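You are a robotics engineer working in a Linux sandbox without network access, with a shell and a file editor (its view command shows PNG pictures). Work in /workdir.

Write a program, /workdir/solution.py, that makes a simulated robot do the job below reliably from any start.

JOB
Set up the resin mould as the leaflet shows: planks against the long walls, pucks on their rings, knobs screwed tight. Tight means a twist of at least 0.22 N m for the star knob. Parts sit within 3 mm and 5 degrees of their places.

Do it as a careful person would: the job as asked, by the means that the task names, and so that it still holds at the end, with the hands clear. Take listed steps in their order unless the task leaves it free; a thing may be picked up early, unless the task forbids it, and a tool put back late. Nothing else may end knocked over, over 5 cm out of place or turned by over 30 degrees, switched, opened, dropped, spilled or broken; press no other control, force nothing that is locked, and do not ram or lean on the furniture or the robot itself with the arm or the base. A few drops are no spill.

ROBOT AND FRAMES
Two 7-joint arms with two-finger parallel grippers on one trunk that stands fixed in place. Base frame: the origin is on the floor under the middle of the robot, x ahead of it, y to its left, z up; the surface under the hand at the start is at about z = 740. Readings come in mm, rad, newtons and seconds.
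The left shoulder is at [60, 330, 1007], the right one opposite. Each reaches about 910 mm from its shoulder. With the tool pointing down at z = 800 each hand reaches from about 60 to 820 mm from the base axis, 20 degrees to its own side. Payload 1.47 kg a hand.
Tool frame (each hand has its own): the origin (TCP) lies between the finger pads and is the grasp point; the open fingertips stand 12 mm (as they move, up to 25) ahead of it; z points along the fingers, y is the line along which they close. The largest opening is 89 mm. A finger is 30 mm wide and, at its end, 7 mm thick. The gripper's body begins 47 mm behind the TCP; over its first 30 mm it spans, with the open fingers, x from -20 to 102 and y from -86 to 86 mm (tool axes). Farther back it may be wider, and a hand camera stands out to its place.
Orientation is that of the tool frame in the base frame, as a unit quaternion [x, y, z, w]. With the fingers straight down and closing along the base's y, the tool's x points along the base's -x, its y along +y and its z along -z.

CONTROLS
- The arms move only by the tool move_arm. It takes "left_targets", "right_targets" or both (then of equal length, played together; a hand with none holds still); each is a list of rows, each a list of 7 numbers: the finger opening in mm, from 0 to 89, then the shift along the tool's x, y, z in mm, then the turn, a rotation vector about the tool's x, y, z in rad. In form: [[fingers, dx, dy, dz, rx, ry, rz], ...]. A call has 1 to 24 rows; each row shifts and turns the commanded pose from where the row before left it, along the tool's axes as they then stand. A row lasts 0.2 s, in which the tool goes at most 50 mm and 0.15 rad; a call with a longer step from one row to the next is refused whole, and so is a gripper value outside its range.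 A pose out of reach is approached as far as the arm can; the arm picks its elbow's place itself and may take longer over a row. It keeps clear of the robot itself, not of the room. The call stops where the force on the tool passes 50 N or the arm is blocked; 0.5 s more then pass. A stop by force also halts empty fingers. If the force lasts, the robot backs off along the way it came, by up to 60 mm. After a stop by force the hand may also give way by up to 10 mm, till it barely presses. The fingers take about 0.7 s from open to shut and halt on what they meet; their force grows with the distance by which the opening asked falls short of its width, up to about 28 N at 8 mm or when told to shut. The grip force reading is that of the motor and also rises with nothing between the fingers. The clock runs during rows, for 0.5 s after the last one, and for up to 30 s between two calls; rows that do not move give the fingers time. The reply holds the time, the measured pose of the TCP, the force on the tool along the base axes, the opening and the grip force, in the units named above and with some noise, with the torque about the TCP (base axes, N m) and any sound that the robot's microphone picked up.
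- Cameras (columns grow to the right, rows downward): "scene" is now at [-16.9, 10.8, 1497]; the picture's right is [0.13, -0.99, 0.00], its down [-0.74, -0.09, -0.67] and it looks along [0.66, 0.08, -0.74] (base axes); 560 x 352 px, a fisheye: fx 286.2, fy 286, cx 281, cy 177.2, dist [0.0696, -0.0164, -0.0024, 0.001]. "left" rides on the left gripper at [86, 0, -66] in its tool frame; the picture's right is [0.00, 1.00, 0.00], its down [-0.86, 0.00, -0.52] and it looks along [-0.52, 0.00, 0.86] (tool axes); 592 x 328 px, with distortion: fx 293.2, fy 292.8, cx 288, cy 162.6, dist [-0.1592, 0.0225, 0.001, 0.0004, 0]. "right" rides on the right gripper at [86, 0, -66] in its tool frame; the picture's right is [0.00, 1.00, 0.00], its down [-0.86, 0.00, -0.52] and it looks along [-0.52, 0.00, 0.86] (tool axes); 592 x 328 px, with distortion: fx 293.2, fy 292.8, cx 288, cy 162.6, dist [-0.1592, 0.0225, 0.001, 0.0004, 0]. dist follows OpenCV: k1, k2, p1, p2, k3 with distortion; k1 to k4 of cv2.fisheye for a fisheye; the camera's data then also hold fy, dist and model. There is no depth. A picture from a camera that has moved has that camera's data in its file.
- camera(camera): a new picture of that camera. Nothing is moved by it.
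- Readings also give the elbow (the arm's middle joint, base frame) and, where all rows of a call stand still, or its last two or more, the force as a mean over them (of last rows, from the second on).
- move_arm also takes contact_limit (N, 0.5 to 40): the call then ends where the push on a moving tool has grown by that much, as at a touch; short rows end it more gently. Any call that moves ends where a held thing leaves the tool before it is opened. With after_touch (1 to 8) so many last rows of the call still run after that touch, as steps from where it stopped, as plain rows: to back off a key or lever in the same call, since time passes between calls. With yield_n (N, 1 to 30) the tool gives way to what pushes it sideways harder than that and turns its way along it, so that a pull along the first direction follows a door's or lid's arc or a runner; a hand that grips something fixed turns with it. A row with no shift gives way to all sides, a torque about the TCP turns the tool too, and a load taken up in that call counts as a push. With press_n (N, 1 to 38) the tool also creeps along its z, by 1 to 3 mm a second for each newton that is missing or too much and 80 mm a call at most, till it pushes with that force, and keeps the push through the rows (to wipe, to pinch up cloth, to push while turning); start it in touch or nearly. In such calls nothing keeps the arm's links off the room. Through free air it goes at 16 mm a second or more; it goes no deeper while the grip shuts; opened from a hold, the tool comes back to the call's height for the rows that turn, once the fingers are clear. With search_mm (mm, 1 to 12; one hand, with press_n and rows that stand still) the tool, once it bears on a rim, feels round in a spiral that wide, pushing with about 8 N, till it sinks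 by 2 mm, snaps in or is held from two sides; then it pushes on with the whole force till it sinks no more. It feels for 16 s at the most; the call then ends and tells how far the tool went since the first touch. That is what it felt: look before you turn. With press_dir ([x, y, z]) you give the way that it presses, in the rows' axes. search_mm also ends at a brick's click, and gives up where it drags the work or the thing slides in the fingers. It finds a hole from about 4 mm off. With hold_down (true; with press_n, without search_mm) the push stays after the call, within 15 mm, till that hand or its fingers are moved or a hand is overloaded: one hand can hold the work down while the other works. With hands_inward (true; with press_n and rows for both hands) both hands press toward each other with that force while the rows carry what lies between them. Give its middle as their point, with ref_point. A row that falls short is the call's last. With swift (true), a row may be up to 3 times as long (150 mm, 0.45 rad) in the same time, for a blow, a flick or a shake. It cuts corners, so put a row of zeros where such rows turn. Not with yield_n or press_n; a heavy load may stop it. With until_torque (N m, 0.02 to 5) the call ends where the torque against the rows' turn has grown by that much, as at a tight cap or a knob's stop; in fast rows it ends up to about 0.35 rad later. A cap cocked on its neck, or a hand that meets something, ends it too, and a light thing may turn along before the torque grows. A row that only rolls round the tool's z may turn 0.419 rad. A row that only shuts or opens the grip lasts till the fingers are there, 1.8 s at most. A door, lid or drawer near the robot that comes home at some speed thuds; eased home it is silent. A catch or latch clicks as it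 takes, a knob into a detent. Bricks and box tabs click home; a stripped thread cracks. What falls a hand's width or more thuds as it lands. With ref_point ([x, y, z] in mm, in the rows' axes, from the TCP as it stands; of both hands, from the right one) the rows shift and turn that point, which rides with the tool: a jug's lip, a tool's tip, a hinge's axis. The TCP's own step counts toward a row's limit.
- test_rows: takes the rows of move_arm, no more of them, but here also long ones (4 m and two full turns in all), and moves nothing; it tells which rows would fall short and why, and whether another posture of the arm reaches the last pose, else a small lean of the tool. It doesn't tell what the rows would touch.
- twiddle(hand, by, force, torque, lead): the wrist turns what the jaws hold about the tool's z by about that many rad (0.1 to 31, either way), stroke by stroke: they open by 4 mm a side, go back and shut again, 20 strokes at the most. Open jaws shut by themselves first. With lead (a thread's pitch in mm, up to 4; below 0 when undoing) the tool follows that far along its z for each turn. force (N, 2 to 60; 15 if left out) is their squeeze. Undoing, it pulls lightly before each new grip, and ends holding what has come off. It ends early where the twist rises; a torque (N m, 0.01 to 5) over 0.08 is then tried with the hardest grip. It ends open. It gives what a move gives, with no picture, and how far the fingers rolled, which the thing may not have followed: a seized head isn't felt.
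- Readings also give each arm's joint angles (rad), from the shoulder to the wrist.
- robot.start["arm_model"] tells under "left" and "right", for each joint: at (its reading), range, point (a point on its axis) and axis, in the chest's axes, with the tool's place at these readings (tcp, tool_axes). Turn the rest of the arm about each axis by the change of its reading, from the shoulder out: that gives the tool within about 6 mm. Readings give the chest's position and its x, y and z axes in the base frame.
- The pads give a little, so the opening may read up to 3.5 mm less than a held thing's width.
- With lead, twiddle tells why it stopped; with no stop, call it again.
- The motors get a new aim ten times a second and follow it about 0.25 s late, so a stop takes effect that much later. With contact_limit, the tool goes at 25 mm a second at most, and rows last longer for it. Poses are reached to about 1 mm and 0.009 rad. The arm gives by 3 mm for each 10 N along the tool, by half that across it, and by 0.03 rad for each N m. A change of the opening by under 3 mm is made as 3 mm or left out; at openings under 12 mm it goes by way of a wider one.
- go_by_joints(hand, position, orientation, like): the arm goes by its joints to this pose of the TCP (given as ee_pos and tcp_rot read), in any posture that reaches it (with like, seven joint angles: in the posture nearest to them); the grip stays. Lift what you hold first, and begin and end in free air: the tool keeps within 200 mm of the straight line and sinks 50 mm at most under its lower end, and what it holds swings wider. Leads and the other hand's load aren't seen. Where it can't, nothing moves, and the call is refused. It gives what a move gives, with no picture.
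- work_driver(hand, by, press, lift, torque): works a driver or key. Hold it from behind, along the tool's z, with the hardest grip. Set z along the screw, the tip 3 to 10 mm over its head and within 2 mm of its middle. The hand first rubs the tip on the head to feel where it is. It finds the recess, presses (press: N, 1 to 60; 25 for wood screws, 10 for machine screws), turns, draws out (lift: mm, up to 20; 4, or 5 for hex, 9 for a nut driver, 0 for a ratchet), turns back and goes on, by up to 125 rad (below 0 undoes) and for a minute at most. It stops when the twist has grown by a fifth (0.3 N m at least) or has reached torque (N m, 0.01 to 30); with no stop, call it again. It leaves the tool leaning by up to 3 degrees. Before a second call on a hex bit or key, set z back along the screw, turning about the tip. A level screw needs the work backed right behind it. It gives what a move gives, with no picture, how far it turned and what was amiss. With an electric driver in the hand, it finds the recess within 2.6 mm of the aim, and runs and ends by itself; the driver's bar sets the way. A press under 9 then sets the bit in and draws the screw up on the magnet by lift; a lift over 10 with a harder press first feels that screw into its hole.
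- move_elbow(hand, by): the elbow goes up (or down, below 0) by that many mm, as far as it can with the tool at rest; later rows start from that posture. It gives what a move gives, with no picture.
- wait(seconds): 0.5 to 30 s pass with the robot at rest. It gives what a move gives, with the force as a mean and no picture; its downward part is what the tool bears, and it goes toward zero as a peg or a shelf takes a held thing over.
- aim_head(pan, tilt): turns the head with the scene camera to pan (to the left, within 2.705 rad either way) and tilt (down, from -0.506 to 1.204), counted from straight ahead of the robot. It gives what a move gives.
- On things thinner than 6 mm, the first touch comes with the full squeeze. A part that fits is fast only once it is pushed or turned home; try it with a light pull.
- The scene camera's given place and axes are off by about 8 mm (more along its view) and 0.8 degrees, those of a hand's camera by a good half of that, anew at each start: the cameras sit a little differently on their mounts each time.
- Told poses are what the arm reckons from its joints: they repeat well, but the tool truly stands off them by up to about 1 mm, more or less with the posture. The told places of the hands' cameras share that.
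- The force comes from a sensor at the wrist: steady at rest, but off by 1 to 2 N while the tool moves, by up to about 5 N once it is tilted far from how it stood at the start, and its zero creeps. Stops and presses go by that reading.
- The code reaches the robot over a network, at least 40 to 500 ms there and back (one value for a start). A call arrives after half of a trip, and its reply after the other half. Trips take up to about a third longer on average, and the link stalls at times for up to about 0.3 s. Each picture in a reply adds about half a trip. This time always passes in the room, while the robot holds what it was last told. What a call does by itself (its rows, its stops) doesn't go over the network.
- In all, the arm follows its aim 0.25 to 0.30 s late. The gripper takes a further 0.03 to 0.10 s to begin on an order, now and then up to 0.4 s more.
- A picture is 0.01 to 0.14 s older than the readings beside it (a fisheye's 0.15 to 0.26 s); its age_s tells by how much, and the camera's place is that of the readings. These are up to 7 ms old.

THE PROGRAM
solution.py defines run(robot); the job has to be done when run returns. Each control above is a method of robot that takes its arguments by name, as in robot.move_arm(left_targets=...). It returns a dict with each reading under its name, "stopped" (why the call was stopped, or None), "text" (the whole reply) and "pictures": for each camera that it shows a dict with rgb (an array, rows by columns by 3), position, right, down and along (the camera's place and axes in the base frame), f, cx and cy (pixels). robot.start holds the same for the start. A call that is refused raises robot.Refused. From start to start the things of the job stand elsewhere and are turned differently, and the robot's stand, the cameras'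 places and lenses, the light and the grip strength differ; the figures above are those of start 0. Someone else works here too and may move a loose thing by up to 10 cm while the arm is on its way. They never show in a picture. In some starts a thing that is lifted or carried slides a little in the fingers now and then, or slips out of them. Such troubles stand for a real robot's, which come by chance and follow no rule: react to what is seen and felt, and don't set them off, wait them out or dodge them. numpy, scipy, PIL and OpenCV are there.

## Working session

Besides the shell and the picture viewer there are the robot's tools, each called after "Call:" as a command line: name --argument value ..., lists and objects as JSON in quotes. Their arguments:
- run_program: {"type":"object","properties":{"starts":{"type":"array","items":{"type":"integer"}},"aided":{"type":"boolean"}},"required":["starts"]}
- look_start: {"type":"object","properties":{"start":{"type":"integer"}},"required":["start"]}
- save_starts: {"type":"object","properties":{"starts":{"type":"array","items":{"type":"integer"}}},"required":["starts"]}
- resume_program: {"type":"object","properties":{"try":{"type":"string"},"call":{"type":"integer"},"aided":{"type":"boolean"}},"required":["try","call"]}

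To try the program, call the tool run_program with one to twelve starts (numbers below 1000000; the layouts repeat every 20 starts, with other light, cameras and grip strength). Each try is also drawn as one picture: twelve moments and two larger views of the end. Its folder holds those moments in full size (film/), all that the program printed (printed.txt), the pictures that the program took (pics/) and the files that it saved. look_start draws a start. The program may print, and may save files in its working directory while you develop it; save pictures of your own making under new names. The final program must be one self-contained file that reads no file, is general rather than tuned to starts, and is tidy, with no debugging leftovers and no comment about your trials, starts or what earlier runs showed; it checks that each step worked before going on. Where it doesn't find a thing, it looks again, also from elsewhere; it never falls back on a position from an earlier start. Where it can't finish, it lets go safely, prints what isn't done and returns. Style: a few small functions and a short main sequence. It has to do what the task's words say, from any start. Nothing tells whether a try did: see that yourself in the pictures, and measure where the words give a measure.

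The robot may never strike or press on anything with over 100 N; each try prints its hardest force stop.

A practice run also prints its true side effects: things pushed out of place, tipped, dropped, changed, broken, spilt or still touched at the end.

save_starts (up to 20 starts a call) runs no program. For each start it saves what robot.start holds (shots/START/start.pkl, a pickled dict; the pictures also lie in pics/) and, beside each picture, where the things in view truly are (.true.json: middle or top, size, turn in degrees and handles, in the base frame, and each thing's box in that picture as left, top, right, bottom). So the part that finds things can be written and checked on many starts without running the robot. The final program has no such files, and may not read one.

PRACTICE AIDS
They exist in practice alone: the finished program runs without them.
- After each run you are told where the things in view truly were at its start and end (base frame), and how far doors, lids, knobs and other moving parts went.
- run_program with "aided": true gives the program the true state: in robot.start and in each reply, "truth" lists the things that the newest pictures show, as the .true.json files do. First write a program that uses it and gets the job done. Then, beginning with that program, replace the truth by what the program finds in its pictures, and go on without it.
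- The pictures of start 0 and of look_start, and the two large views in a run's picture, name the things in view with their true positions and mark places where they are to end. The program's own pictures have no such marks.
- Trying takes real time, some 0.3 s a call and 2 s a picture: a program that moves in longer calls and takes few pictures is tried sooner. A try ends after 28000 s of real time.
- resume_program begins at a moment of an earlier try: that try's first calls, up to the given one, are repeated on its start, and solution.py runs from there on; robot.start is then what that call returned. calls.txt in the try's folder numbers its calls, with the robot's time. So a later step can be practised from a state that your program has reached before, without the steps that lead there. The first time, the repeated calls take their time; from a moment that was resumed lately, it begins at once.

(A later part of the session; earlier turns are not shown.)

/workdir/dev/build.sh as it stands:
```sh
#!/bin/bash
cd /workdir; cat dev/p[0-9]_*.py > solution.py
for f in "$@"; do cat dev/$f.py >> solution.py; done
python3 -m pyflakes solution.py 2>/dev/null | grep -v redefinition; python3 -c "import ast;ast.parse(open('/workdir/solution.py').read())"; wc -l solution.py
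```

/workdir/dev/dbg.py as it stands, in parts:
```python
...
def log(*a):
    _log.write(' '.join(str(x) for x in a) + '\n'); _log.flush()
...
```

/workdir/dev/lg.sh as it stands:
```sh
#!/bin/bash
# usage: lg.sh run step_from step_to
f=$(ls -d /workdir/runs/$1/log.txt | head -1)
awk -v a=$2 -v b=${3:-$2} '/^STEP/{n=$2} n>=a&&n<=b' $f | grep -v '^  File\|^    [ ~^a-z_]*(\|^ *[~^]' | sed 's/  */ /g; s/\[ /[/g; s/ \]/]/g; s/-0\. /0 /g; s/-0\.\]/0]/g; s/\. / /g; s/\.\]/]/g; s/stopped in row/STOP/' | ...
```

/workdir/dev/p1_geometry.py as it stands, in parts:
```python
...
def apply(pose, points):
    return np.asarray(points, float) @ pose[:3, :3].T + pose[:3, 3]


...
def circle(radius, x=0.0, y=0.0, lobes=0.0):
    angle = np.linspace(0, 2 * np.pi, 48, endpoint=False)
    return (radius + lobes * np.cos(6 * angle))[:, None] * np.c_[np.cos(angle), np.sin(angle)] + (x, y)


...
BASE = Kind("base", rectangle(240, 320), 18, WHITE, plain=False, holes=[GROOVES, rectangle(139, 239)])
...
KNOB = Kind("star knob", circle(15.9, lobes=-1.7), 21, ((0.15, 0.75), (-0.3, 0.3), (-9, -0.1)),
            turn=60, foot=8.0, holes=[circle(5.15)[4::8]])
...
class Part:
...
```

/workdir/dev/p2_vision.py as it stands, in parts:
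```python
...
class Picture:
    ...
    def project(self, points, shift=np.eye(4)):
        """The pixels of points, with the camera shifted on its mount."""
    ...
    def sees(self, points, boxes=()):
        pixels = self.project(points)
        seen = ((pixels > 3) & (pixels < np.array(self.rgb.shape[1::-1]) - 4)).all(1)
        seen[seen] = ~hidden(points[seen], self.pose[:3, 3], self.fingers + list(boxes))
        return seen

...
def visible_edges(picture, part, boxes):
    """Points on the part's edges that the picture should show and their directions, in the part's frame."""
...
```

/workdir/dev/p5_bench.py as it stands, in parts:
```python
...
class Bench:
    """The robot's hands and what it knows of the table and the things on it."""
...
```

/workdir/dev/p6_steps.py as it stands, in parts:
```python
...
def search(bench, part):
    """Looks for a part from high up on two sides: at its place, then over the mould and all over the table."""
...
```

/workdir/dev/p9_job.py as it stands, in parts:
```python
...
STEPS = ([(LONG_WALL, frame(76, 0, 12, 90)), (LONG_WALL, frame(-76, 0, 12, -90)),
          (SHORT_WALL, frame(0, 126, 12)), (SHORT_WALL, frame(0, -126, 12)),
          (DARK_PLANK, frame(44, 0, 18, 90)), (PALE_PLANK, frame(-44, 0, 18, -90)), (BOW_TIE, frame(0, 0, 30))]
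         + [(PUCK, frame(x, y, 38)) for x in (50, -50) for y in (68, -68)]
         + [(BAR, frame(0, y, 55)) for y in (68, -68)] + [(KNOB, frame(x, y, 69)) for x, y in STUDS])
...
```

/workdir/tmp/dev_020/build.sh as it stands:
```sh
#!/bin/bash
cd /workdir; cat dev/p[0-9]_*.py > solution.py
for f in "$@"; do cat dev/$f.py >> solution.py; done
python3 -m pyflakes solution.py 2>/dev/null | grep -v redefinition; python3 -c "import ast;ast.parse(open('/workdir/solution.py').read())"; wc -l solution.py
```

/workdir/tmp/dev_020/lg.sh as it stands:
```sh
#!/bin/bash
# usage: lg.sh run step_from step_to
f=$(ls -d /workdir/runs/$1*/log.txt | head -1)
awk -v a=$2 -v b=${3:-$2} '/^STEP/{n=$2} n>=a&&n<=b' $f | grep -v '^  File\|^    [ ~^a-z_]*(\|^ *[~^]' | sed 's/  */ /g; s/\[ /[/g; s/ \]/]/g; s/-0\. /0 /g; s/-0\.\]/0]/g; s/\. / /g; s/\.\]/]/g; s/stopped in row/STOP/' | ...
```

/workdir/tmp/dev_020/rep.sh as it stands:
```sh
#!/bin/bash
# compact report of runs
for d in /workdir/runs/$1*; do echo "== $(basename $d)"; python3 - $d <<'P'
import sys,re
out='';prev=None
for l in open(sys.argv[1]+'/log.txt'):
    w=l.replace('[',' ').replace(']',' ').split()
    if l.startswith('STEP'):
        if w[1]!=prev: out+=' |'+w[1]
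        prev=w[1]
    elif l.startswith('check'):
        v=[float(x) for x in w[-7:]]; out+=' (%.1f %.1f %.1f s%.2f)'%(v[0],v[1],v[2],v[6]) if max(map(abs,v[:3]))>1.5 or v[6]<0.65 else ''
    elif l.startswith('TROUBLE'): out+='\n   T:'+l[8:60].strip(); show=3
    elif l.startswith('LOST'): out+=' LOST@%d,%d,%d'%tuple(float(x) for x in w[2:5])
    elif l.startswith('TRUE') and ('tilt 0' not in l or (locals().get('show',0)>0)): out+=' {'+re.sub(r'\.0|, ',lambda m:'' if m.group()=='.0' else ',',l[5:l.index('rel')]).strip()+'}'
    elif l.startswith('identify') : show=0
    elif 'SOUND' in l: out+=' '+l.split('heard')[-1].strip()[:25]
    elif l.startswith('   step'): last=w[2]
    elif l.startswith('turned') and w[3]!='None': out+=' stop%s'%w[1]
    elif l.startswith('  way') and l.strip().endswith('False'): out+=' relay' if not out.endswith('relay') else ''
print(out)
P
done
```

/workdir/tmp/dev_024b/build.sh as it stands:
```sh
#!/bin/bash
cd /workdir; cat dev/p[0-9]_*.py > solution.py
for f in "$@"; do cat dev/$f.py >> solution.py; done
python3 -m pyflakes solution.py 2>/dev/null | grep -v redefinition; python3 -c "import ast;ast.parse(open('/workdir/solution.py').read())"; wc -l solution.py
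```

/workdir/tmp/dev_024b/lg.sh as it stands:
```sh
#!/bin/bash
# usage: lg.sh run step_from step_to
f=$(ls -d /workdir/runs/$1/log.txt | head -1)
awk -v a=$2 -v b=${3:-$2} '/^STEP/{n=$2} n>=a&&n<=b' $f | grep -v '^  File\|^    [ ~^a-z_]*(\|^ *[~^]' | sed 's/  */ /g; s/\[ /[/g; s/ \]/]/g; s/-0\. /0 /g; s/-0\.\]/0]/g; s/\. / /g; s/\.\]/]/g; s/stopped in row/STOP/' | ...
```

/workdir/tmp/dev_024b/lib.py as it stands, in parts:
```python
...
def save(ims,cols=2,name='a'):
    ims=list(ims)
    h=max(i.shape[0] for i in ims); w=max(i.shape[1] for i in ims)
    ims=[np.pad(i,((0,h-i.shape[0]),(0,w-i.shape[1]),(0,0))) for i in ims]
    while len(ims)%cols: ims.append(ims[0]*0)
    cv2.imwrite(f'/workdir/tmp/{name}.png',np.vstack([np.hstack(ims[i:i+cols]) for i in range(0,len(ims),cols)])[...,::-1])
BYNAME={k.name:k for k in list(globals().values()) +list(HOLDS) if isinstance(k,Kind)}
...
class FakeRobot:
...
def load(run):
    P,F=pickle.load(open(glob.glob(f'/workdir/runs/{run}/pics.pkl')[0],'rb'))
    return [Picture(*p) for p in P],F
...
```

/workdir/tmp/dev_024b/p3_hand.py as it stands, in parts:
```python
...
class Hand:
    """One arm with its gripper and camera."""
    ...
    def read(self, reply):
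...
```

View /workdir/tmp/a.png

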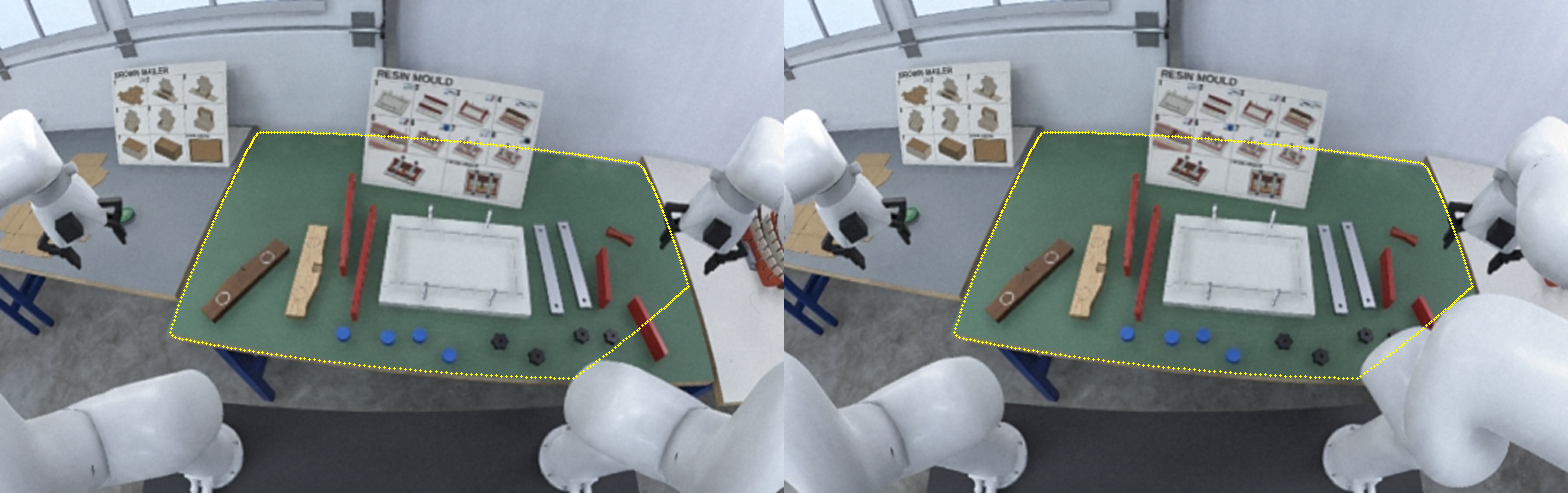

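```bash
cd /workdir; cat > tmp/t.py <<'E'
exec(open('dev/lib.py').read())
ims=[]
for run in ['026_start52','026_start50','026_start57','026_start59']:
    P,F=load(run)
    sc=[i for i,p in enumerate(P) if p.hand is None]
    for i in sc[:2]+sc[5:14:4]:
        ims.append(cv2.resize(P[i].data['rgb'],None,fx=0.55,fy=0.55,interpolation=cv2.INTER_AREA))
save(ims,5)
E
python3 tmp/t.py; grep -n "go_by" runs/026_start52/calls.txt | head; sed -n 1,12p runs/026_start52/calls.txt | cut -c1-200
```

```text
6:6 17.3 s go_by_joints
29:29 58.1 s go_by_joints
82:82 168.6 s go_by_joints
1 1.3 s aim_head
2 6.8 s move_arm
3 8.5 s move_arm
4 14.0 s move_arm
5 15.7 s move_arm
6 17.3 s go_by_joints
7 18.5 s wait
8 18.7 s camera
9 28.6 s move_arm
10 30.5 s move_arm
11 31.7 s wait
12 31.8 s camera
```

View /workdir/tmp/a.png

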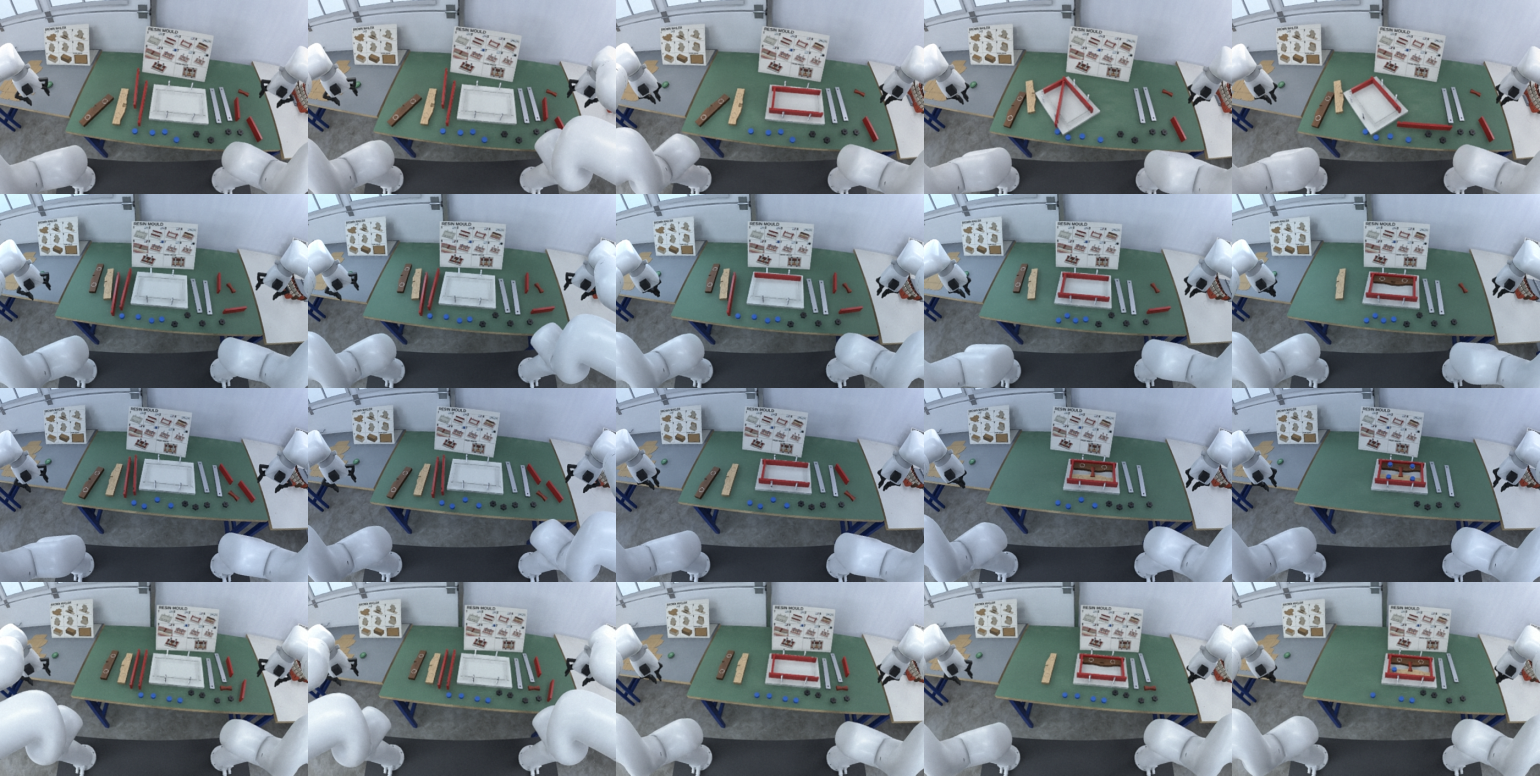

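```bash
cd /workdir; cat > dev/xelbow.py <<'E'


_st = Hand.straighten
def _s(self, rest):
    r = self.robot.wait(seconds=0.5); self.read(r); a = (self.joints.round(2).tolist(), r[self.side + '_elbow'])
    _st(self, rest); r = self.robot.wait(seconds=0.5); self.read(r); b = (self.joints.round(2).tolist(), r[self.side + '_elbow'])
    if len(_pics) != _last.get(self.side): print(len(_pics), self.side, a, b if abs(np.subtract(a[0], b[0])).max() > .05 else '')
    _last[self.side] = len(_pics)
_last = {}
Hand.straighten = _s
del STEPS[:]
def tighten_all(bench): pass
E
dev/build.sh dbg xelbow
```

```text
1605 solution.py
```

Call:
run_program --starts '[59]' --aided true

```text
start 59: the program ran to its end; ended at 114 s after 71 calls; force stops 0; side effects: none; picture: runs/027_start59/film.png
truly, at the start (base frame, mm): long mould wall middle [592.0, 62.0, 761.0], turned -6.0 degrees; short mould wall middle [614.0, -497.0, 761.0], turned -6.0 degrees; clamp bar middle [570.0, -352.0, 747.0], turned -6.0 degrees; long mould wall middle [597.0, 112.0, 761.0], turned -6.0 degrees; short mould wall middle [430.0, -534.0, 761.0], turned -27.0 degrees; clamp bar middle [619.0, -435.0, 747.0], turned 179.0 degrees; pale oak plank middle [604.0, 179.0, 750.0], turned -6.0 degrees; dark oak plank middle [636.0, 288.0, 750.0], turned -10.0 degrees; bow tie middle [454.0, -431.0, 748.0], turned 179.0 degrees; pressure puck middle [409.0, 69.0, 748.0], turned -70.0 degrees; pressure puck middle [404.0, 2.0, 748.0], turned 153.0 degrees; pressure puck middle [385.0, -85.0, 748.0], turned 57.0 degrees; pressure puck middle [376.0, -142.0, 748.0], turned -107.0 degrees; star knob middle [421.0, -209.0, 750.0], turned -91.0 degrees; star knob middle [405.0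, -269.0, 750.0], turned 111.0 degrees; star knob middle [369.0, -352.0, 750.0], turned -49.0 degrees
truly, at the end (base frame, mm): long mould wall middle [592.0, 62.0, 761.0], turned -6.0 degrees; short mould wall middle [614.0, -497.0, 761.0], turned -6.0 degrees; clamp bar middle [570.0, -352.0, 747.0], turned -6.0 degrees; long mould wall middle [597.0, 112.0, 761.0], turned -6.0 degrees; short mould wall middle [430.0, -534.0, 761.0], turned -27.0 degrees; clamp bar middle [619.0, -435.0, 747.0], turned 179.0 degrees; pale oak plank middle [604.0, 179.0, 750.0], turned -6.0 degrees; dark oak plank middle [636.0, 288.0, 750.0], turned -10.0 degrees; bow tie middle [454.0, -431.0, 748.0], turned 179.0 degrees; pressure puck middle [409.0, 69.0, 748.0], turned -70.0 degrees; pressure puck middle [404.0, 2.0, 748.0], turned 153.0 degrees; pressure puck middle [385.0, -85.0, 748.0], turned 57.0 degrees; pressure puck middle [376.0, -142.0, 748.0], turned -107.0 degrees; star knob middle [421.0, -209.0, 750.0], turned -91.0 degrees; star knob middle [405.0, -269.0, 750.0], turned 111.0 degrees; star knob middle [369.0, -352.0, 750.0], turned -49.0 degrees
0 left ([-1.16, -0.53, 0.47, 2.38, 0.25, 1.25, -0.22], [38.1, 221.1, 1282.8]) 
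0 right ([0.07, -0.57, -0.55, 2.38, -0.3, 1.27, 0.3], [-58.0, -366.0, 1278.1]) ([-0.57, -0.47, -0.02, 2.39, -0.01, 1.22, 0.03], [-12.1, -284.1, 1291.9])
7 left ([-1.09, -0.52, 0.41, 2.39, 0.21, 1.24, -0.18], [29.9, 228.1, 1285.2]) 
13 right ([-1.26, -0.54, 0.55, 2.37, 0.29, 1.26, -0.26], [50.8, -214.0, 1281.0]) ([-0.58, -0.47, -0.02, 2.4, -0.0, 1.22, 0.01], [-12.9, -283.1, 1291.8])
13 left ([-1.09, -0.52, 0.41, 2.39, 0.21, 1.24, -0.18], [29.9, 228.1, 1285.2]) 
14 left ([-1.09, -0.52, 0.41, 2.39, 0.21, 1.24, -0.18], [29.9, 228.1, 1285.2]) 
14 right ([-0.58, -0.47, -0.02, 2.4, -0.0, 1.22, 0.01], [-12.9, -283.1, 1291.8]) 
calls 71 time 114.4
```

```bash
cd /workdir; dev/rep.sh 026 | uniq | cut -c1-260 | grep -v "^   T:no way\|^   T:the base is not" | awk '/== 026_start52/{s=1} /== 026_start53/{s=0} !s'
```

```text
== 026_start50
 |1 LOST@44,68,136
   T:staged drop of the long wall <recover> {long mould wall [582,51,779] 40 tilt 0} <search> |2 : thud'] LOST@-65,179,146
   T:staged drop of the long wall <recover> {long mould wall [490,157,746] -6 tilt 90} {pressure puck [335,99,748] -53 tilt 0} {pressure puck [363,54,748] 87 tilt 0} <search> <stand_up> <put_aside> |3 (-0.6 0.0 1.6 s0.73) |4 LOST@-13,-185,143
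   T:staged drop of the short wall <recover> {short mould wall [460,-295,760] 152 tilt 90} <search> <stand_up> <put_aside> |5 |6 : thud'] LOST@-6,187,122
   T:staged drop of the pale plank <recover> {pale oak plank [562,186,750] -19 tilt 0} <search> |7 |8 LOST@49,69,124
   T:staged drop of the puck <recover> {pressure puck [551,9,766] 57 tilt 0} <search> |9 LOST@-17,-22,125
   T:staged drop of the puck <recover> {pressure puck [495,-19,792] -81 tilt 90} <search> <drag>
   T:the puck is not in the fingers as it should be <recover> <put_aside> {pressure puck [427,212,754] 160 tilt 90} |10 |11 <roll_upright> |12 {pressure puck [484,-105,786] 13 tilt 180} |13 |14 LOST@73,50,139
   T:staged drop of the star knob <recover> {star knob [544,-4,774] 138 tilt 90} <search>
   T:no star knob is in sight <recover> |15 LOST@70,-111,145
   T:staged drop of the star knob <recover> {star knob [542,-132,774] -159 tilt 90} <search>
   T:the tipped star knob is not where it was seen <recover> |16 <search>
   T:the star knob is not where it was seen <recover> <search>
   T:the star knob is not where it was seen
== 026_start51
 |1 |2 |3 |4 (0.7 0.0 2.3 s0.80) |5 (0.4 -0.5 -0.1 s0.61) |6 |7 |8 |9 |10 |11 |12
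   T:the fingers met something on their way to the clamp <recover> LOST@38,-11,127
   T:staged drop of the clamp bar <recover> {clamp bar [652,-139,801] -6 tilt 1} <search> |13 LOST@33,-104,127
   T:staged drop of the clamp bar <recover> {clamp bar [636,-241,747] -5 tilt 180} <search>
   T:the fingers missed the clamp bar <recover> {clamp bar [662,-302,747] -7 tilt 180} |14 {clamp bar [635,-110,802] -6 tilt 180} (0.1 -1.5 0.1 s0.59) |15 : thud'] LOST@-44,-203,136
   T:staged drop of the star knob <recover> <search> |16 : thud'] LOST@-114,30,139
   T:staged drop of the star knob <recover> {star knob [509,188,750] -122 tilt 180} <search>
   T:no star knob is in sight <recover> {star knob [738,-122,819] -46 tilt 0} |17 <search>
   T:no star knob is in sight <recover> <search>
   T:the star knob is not where it was seen <recover> <search>
   T:the tipped star knob is not where it was seen <recover> <search>
   T:the star knob is not where it was seen <recover> <search>
   T:the tipped star knob is not where it was seen <recover> <search>
   T:no star knob is in sight <recover> <search>
   T:no star knob is in sight
== 026_start53
 |1 |2 |3 |4 |5 LOST@-2,125,120
   T:staged drop of the dark plank <recover> {dark oak plank [628,163,760] 151 tilt 5} <search> |6 LOST@-26,28,123
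   T:staged drop of the pale plank <recover> {pale oak plank [573,35,800] -74 tilt 6} <search> |7 |8 LOST@48,69,124
   T:staged drop of the puck <recover> {pressure puck [630,22,786] -117 tilt 0} <search> |9 |10 : thud'] LOST@-147,16,124
   T:staged drop of the puck <recover> {pressure puck [400,-17,748] 3 tilt 0} <search> |11 LOST@-50,-68,122
   T:staged drop of the puck <recover> {pressure puck [494,-55,772] -105 tilt 90} <search> <roll_upright> |12 |13 |14 LOST@16,-80,140
   T:staged drop of the star knob <recover> {star knob [569,-133,768] -48 tilt 0} <search>
   T:no star knob is in sight <recover> (0.4 0.0 -0.0 s0.55) |15 |16 |17 <search>
   T:no star knob is in sight <recover> <search>
== 026_start54
 |1 |2 |3 |4 |5 LOST@13,279,123
   T:staged drop of the dark plank <recover> {dark oak plank [589,345,770] 38 tilt 0} <search>
   T:the dark plank is not where it was seen <recover>
== 026_start55
 |1 relay (0.2 -0.1 5.9 s0.99) (0.1 -0.1 5.8 s0.99) (-0.1 -0.0 5.7 s0.92)
   T:the long wall doesn't sit in its place <recover> {long mould wall [765,-1,776] 84 tilt 1} |2 |3 |4 |5 |6 |7 |8 |9 (0.3 0.0 0.2 s0.62) |10 |11 |12 : thud'] LOST@60,-193,129
   T:staged drop of the clamp bar <recover> {clamp bar [711,-256,747] -2 tilt 0} <search> |13 |14 (0.0 0.2 0.1 s0.51) |15 LOST@-65,-156,138
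   T:staged drop of the star knob <recover> {star knob [580,-140,768] -97 tilt 0} {star knob [524,-255,750] -62 tilt 0} <search>
   T:the star knob doesn't go in <recover> <put_aside> {long mould wall [762,-1,773] 84 tilt 0} {long mould wall [610,15,773] -96 tilt 0} {short mould wall [698,133,773] 174 tilt 0} {clamp bar [693,74,802] -6 tilt 0} {pressure puck [742,69,786] -86 tilt 0} {pr
   T:staged drop of the star knob <recover> {star knob [501,-7,759] 46 tilt 130} <search>
   T:no star knob is in sight <recover> {pressure puck [727,-66,786] -65 tilt 0} {pressure puck [629,-55,786] -164 tilt 0}
   T:the fingers met something on their way to the star k <recover>
   T:the fingers missed the star knob <recover> {star knob [510,-17,750] 33 tilt 180} {star knob [496,27,754] -84 tilt 49} <search> <drag>
   T:the tipped star knob is not where it was seen <recover> {star knob [504,19,756] -132 tilt 90} <search>
   T:the star knob is not where it was seen <recover> <search>
   T:no star knob is in sight
== 026_start56
 |1 |2 |3 |4 |5 |6 |7 |8 LOST@-14,48,125
   T:staged drop of the puck <recover> {pressure puck [610,-55,786] 9 tilt 0} <search> |9 LOST@50,-68,124
   T:staged drop of the puck <recover> {pressure puck [638,-159,772] 96 tilt 90} <search>
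== 026_start57
 |1 |2 |3 |4 |5 |6 |7 |8 |9 |10 |11 |12 LOST@31,-191,123
   T:staged drop of the clamp bar <recover> {clamp bar [560,-359,747] 7 tilt 0} <search>
   T:the fingers met something on their way to the clamp <recover>
   T:the fingers met something on their way to the clamp <recover> <drag>
   T:the fingers met something on their way to the clamp <recover> {clamp bar [601,-312,747] 0 tilt 0}
   T:the fingers met something on their way to the clamp <recover> <drag> |13 LOST@39,-103,123
   T:staged drop of the clamp bar <recover> {clamp bar [598,-274,747] -6 tilt 0} <search> <drag> <drag> |14 |15 (-0.4 -0.5 -0.1 s0.62) |16 |17 : thud'] : thud'] LOST@-142,-130,138
   T:staged drop of the star knob <recover> {star knob [702,-389,14] -160 tilt 49} <search>
   T:no star knob is in sight <recover> <search>
   T:no star knob is in sight
== 026_start58
 |1 |2 |3 |4 |5 |6 |7 |8 LOST@50,68,125
   T:staged drop of the puck <recover> {pressure puck [507,68,766] -149 tilt 0} <search> |9 |10 |11 LOST@-128,-38,125
   T:staged drop of the puck <recover> {pressure puck [334,-7,748] -102 tilt 0} <search> (1.0 0.4 0.2 s0.63) |12 LOST@36,30,123
   T:staged drop of the clamp bar <recover> {clamp bar [500,-29,801] -5 tilt 0} <search> |13 |14 |15 |16 LOST@-106,67,141
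   T:staged drop of the star knob <recover> {star knob [383,19,768] 20 tilt 180} <search>
   T:the tipped star knob is not where it was seen <recover> |17 <search>
   T:the tipped star knob is not where it was seen <recover> <search>
   T:the star knob is not where it was seen <recover> {star knob [392,84,820] 14 tilt 0} <search>
   T:the tipped star knob is not where it was seen <recover> <search>
   T:the star knob is not where it was seen <recover> <search>
   T:the tipped star knob is not where it was seen <recover> <search>
   T:the tipped star knob is not where it was seen
== 026_start59
 |1 (0.9 -0.2 2.2 s0.99) |2 |3 (0.2 -0.0 2.0 s0.85) |4 |5 relay
   T:the dark plank is not in the fingers as it should be <recover> <put_aside> {dark oak plank [657,90,750] -6 tilt 0} |6 |7 |8 LOST@13,78,123
   T:staged drop of the puck <recover> {pressure puck [560,-50,786] 124 tilt 0} <search> (-0.9 0.0 0.2 s0.54) |9 LOST@48,-69,124
   T:staged drop of the puck <recover> {pressure puck [578,-171,772] -96 tilt 90} <search>
```

```bash
cd /workdir; cat > tmp/cases.py <<'E'
exec(open('dev/lib.py').read())
import re
def bench_of(run,step):
    S=pickle.load(open(f'runs/{run}/states.pkl','rb'))
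    n,table,base,shift,hands,loose,placed=S[step]
    b=Bench(FakeRobot(0)); b.table=table; b.base=Part(BASE,base); b.head_shift=shift
    b.loose,b.base.fitted=[[Part(BYNAME[k],p) for k,p in l if k in BYNAME] for l in (loose,placed)]
    return b
def crop(p,pt,r=45,s=3):
    u=p.project(np.array([pt],float))[0]
    M=np.array([[s,0,s*(r-u[0])],[0,s,s*(r-u[1])]],float)
    return cv2.warpAffine(p.data['rgb'],M,(2*r*s,2*r*s),flags=cv2.INTER_CUBIC)
E
cat > tmp/t.py <<'E'
exec(open('tmp/cases.py').read())
ims=[]
for run,pt,step in [('026_start50',(544,-4,774),14),('026_start51',(509,188,750),16),('026_start53',(569,-133,768),14),('026_start55',(501,-7,759),16),('026_start58',(383,19,768),16)]:
    P,F=load(run)
    L=open(f'runs/{run}/log.txt').read()
    i=L.index('LOST',L.index(f'STEP {step} ')); n=int(re.search(r'base (\d+) ',L[i:]).group(1))
    print(run,n)
    ims+=[crop(P[k],pt) for k in range(n+1,n+5) if P[k].hand is not None and P[k].sees(np.array([pt],float))[0]][:2]
save(ims,5)
E
python3 tmp/t.py
```

```text
026_start50 137
026_start51 118
026_start53 114
026_start55 119
026_start58 110
```

View /workdir/tmp/a.png

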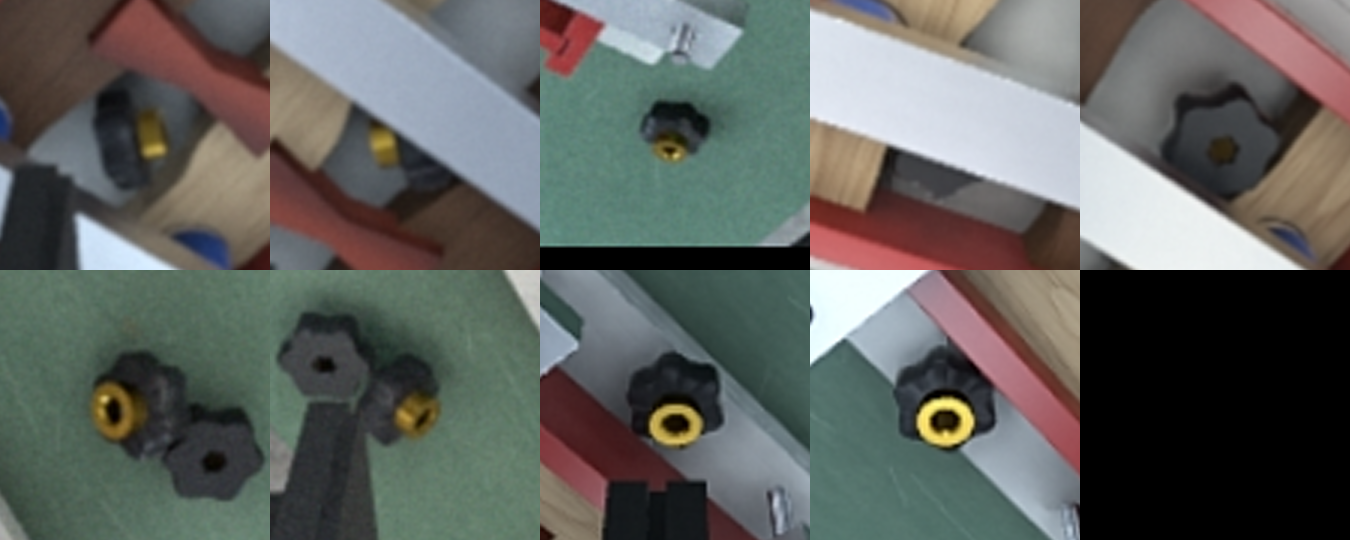

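```bash
cd /workdir; rm -rf tmp/dev_026; cp -r dev tmp/dev_026; grep -h -A3 "way .* 4[47]\.[05] True" runs/026_start53/log.txt | grep -o "w [0-9.]*" | sort | uniq -c | head -5; dev/lg.sh 026_start53 15 | grep -o " w [0-9.]*" | uniq | head -8; cat > tmp/t.py <<'E'
exec(open('tmp/cases.py').read())
P,F=load('026_start53')
fs=[f for f in F if f[1]=='star knob' and f[6]>0.9]
ims=[]
for f in fs[:1]+[f for f in fs if f[3][2,3]>830][:1]:
    p=P[f[0]]; s=5; pt=f[3][:3,3]+(0,0,15); im=crop(p,pt,40,s); u0=p.project(pt[None])[0]
    Q,_=visible_edges(p,Part(KNOB,f[3]),[])
    for u in (p.project(apply(f[3],Q))-u0+40)*s: cv2.circle(im,(int(u[0]),int(u[1])),1,(255,255,0),-1)
    for c,v in (((255,0,0),(20,0,21)),((0,255,0),(0,20,21))):
        u=(p.project(apply(f[3],[v]))[0]-u0+40)*s; cv2.circle(im,(int(u[0]),int(u[1])),4,c,-1)
    ims.append(im)
save(ims,2)
E
python3 tmp/t.py
```

```text
 w 52.5
 w 44.0
 w 31.8
 w 45.9
 w 31.8
 w 31.4
 w 45.9
 w 31.8Traceback (most recent call last):
  File "/workdir/tmp/t.py", line 12, in <module>
    save(ims,2)
    ~~~~^^^^^^^
  File "<string>", line 13, in save
ValueError: max() iterable argument is empty
```

View /workdir/tmp/a.png

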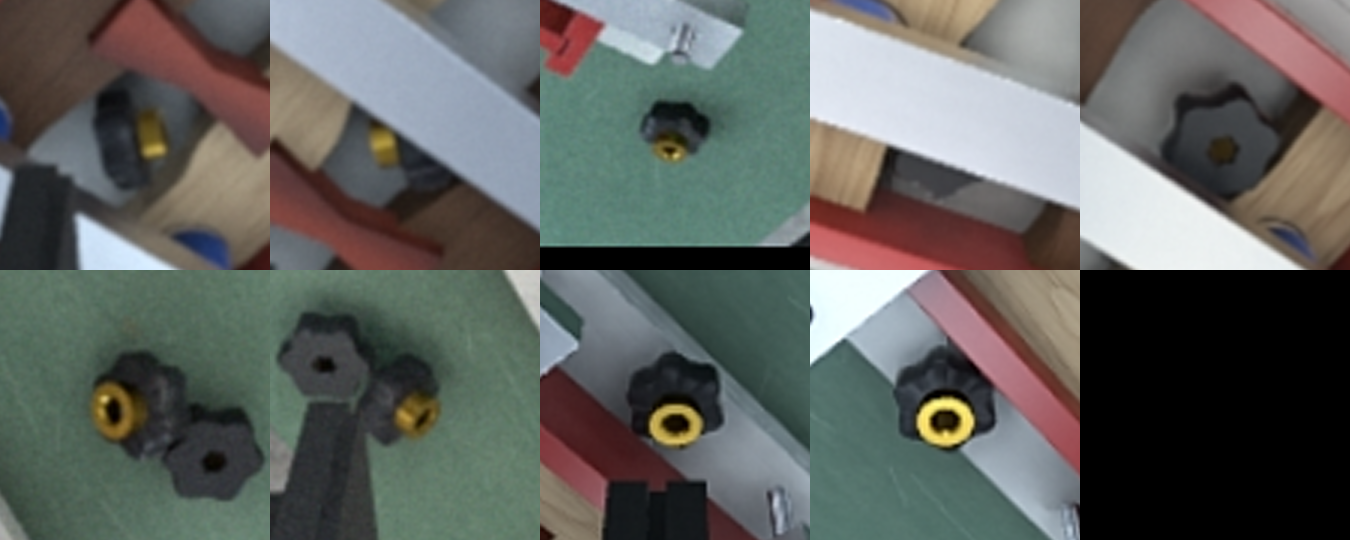

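```bash
cd /workdir; sed -i 's/f\[6\]>0.9/f[6]>0.6/' tmp/t.py; python3 tmp/t.py && python3 - <<'E'
exec(open('/workdir/dev/lib.py').read())
print(KNOB.outline[[0,4,8,12]], KNOB.half)
E
```

```text
[[14.2   0.  ]
 [15.24  8.8 ]
 [ 7.1  12.3 ]
 [ 0.   17.6 ]] [15.8 17.6]
```

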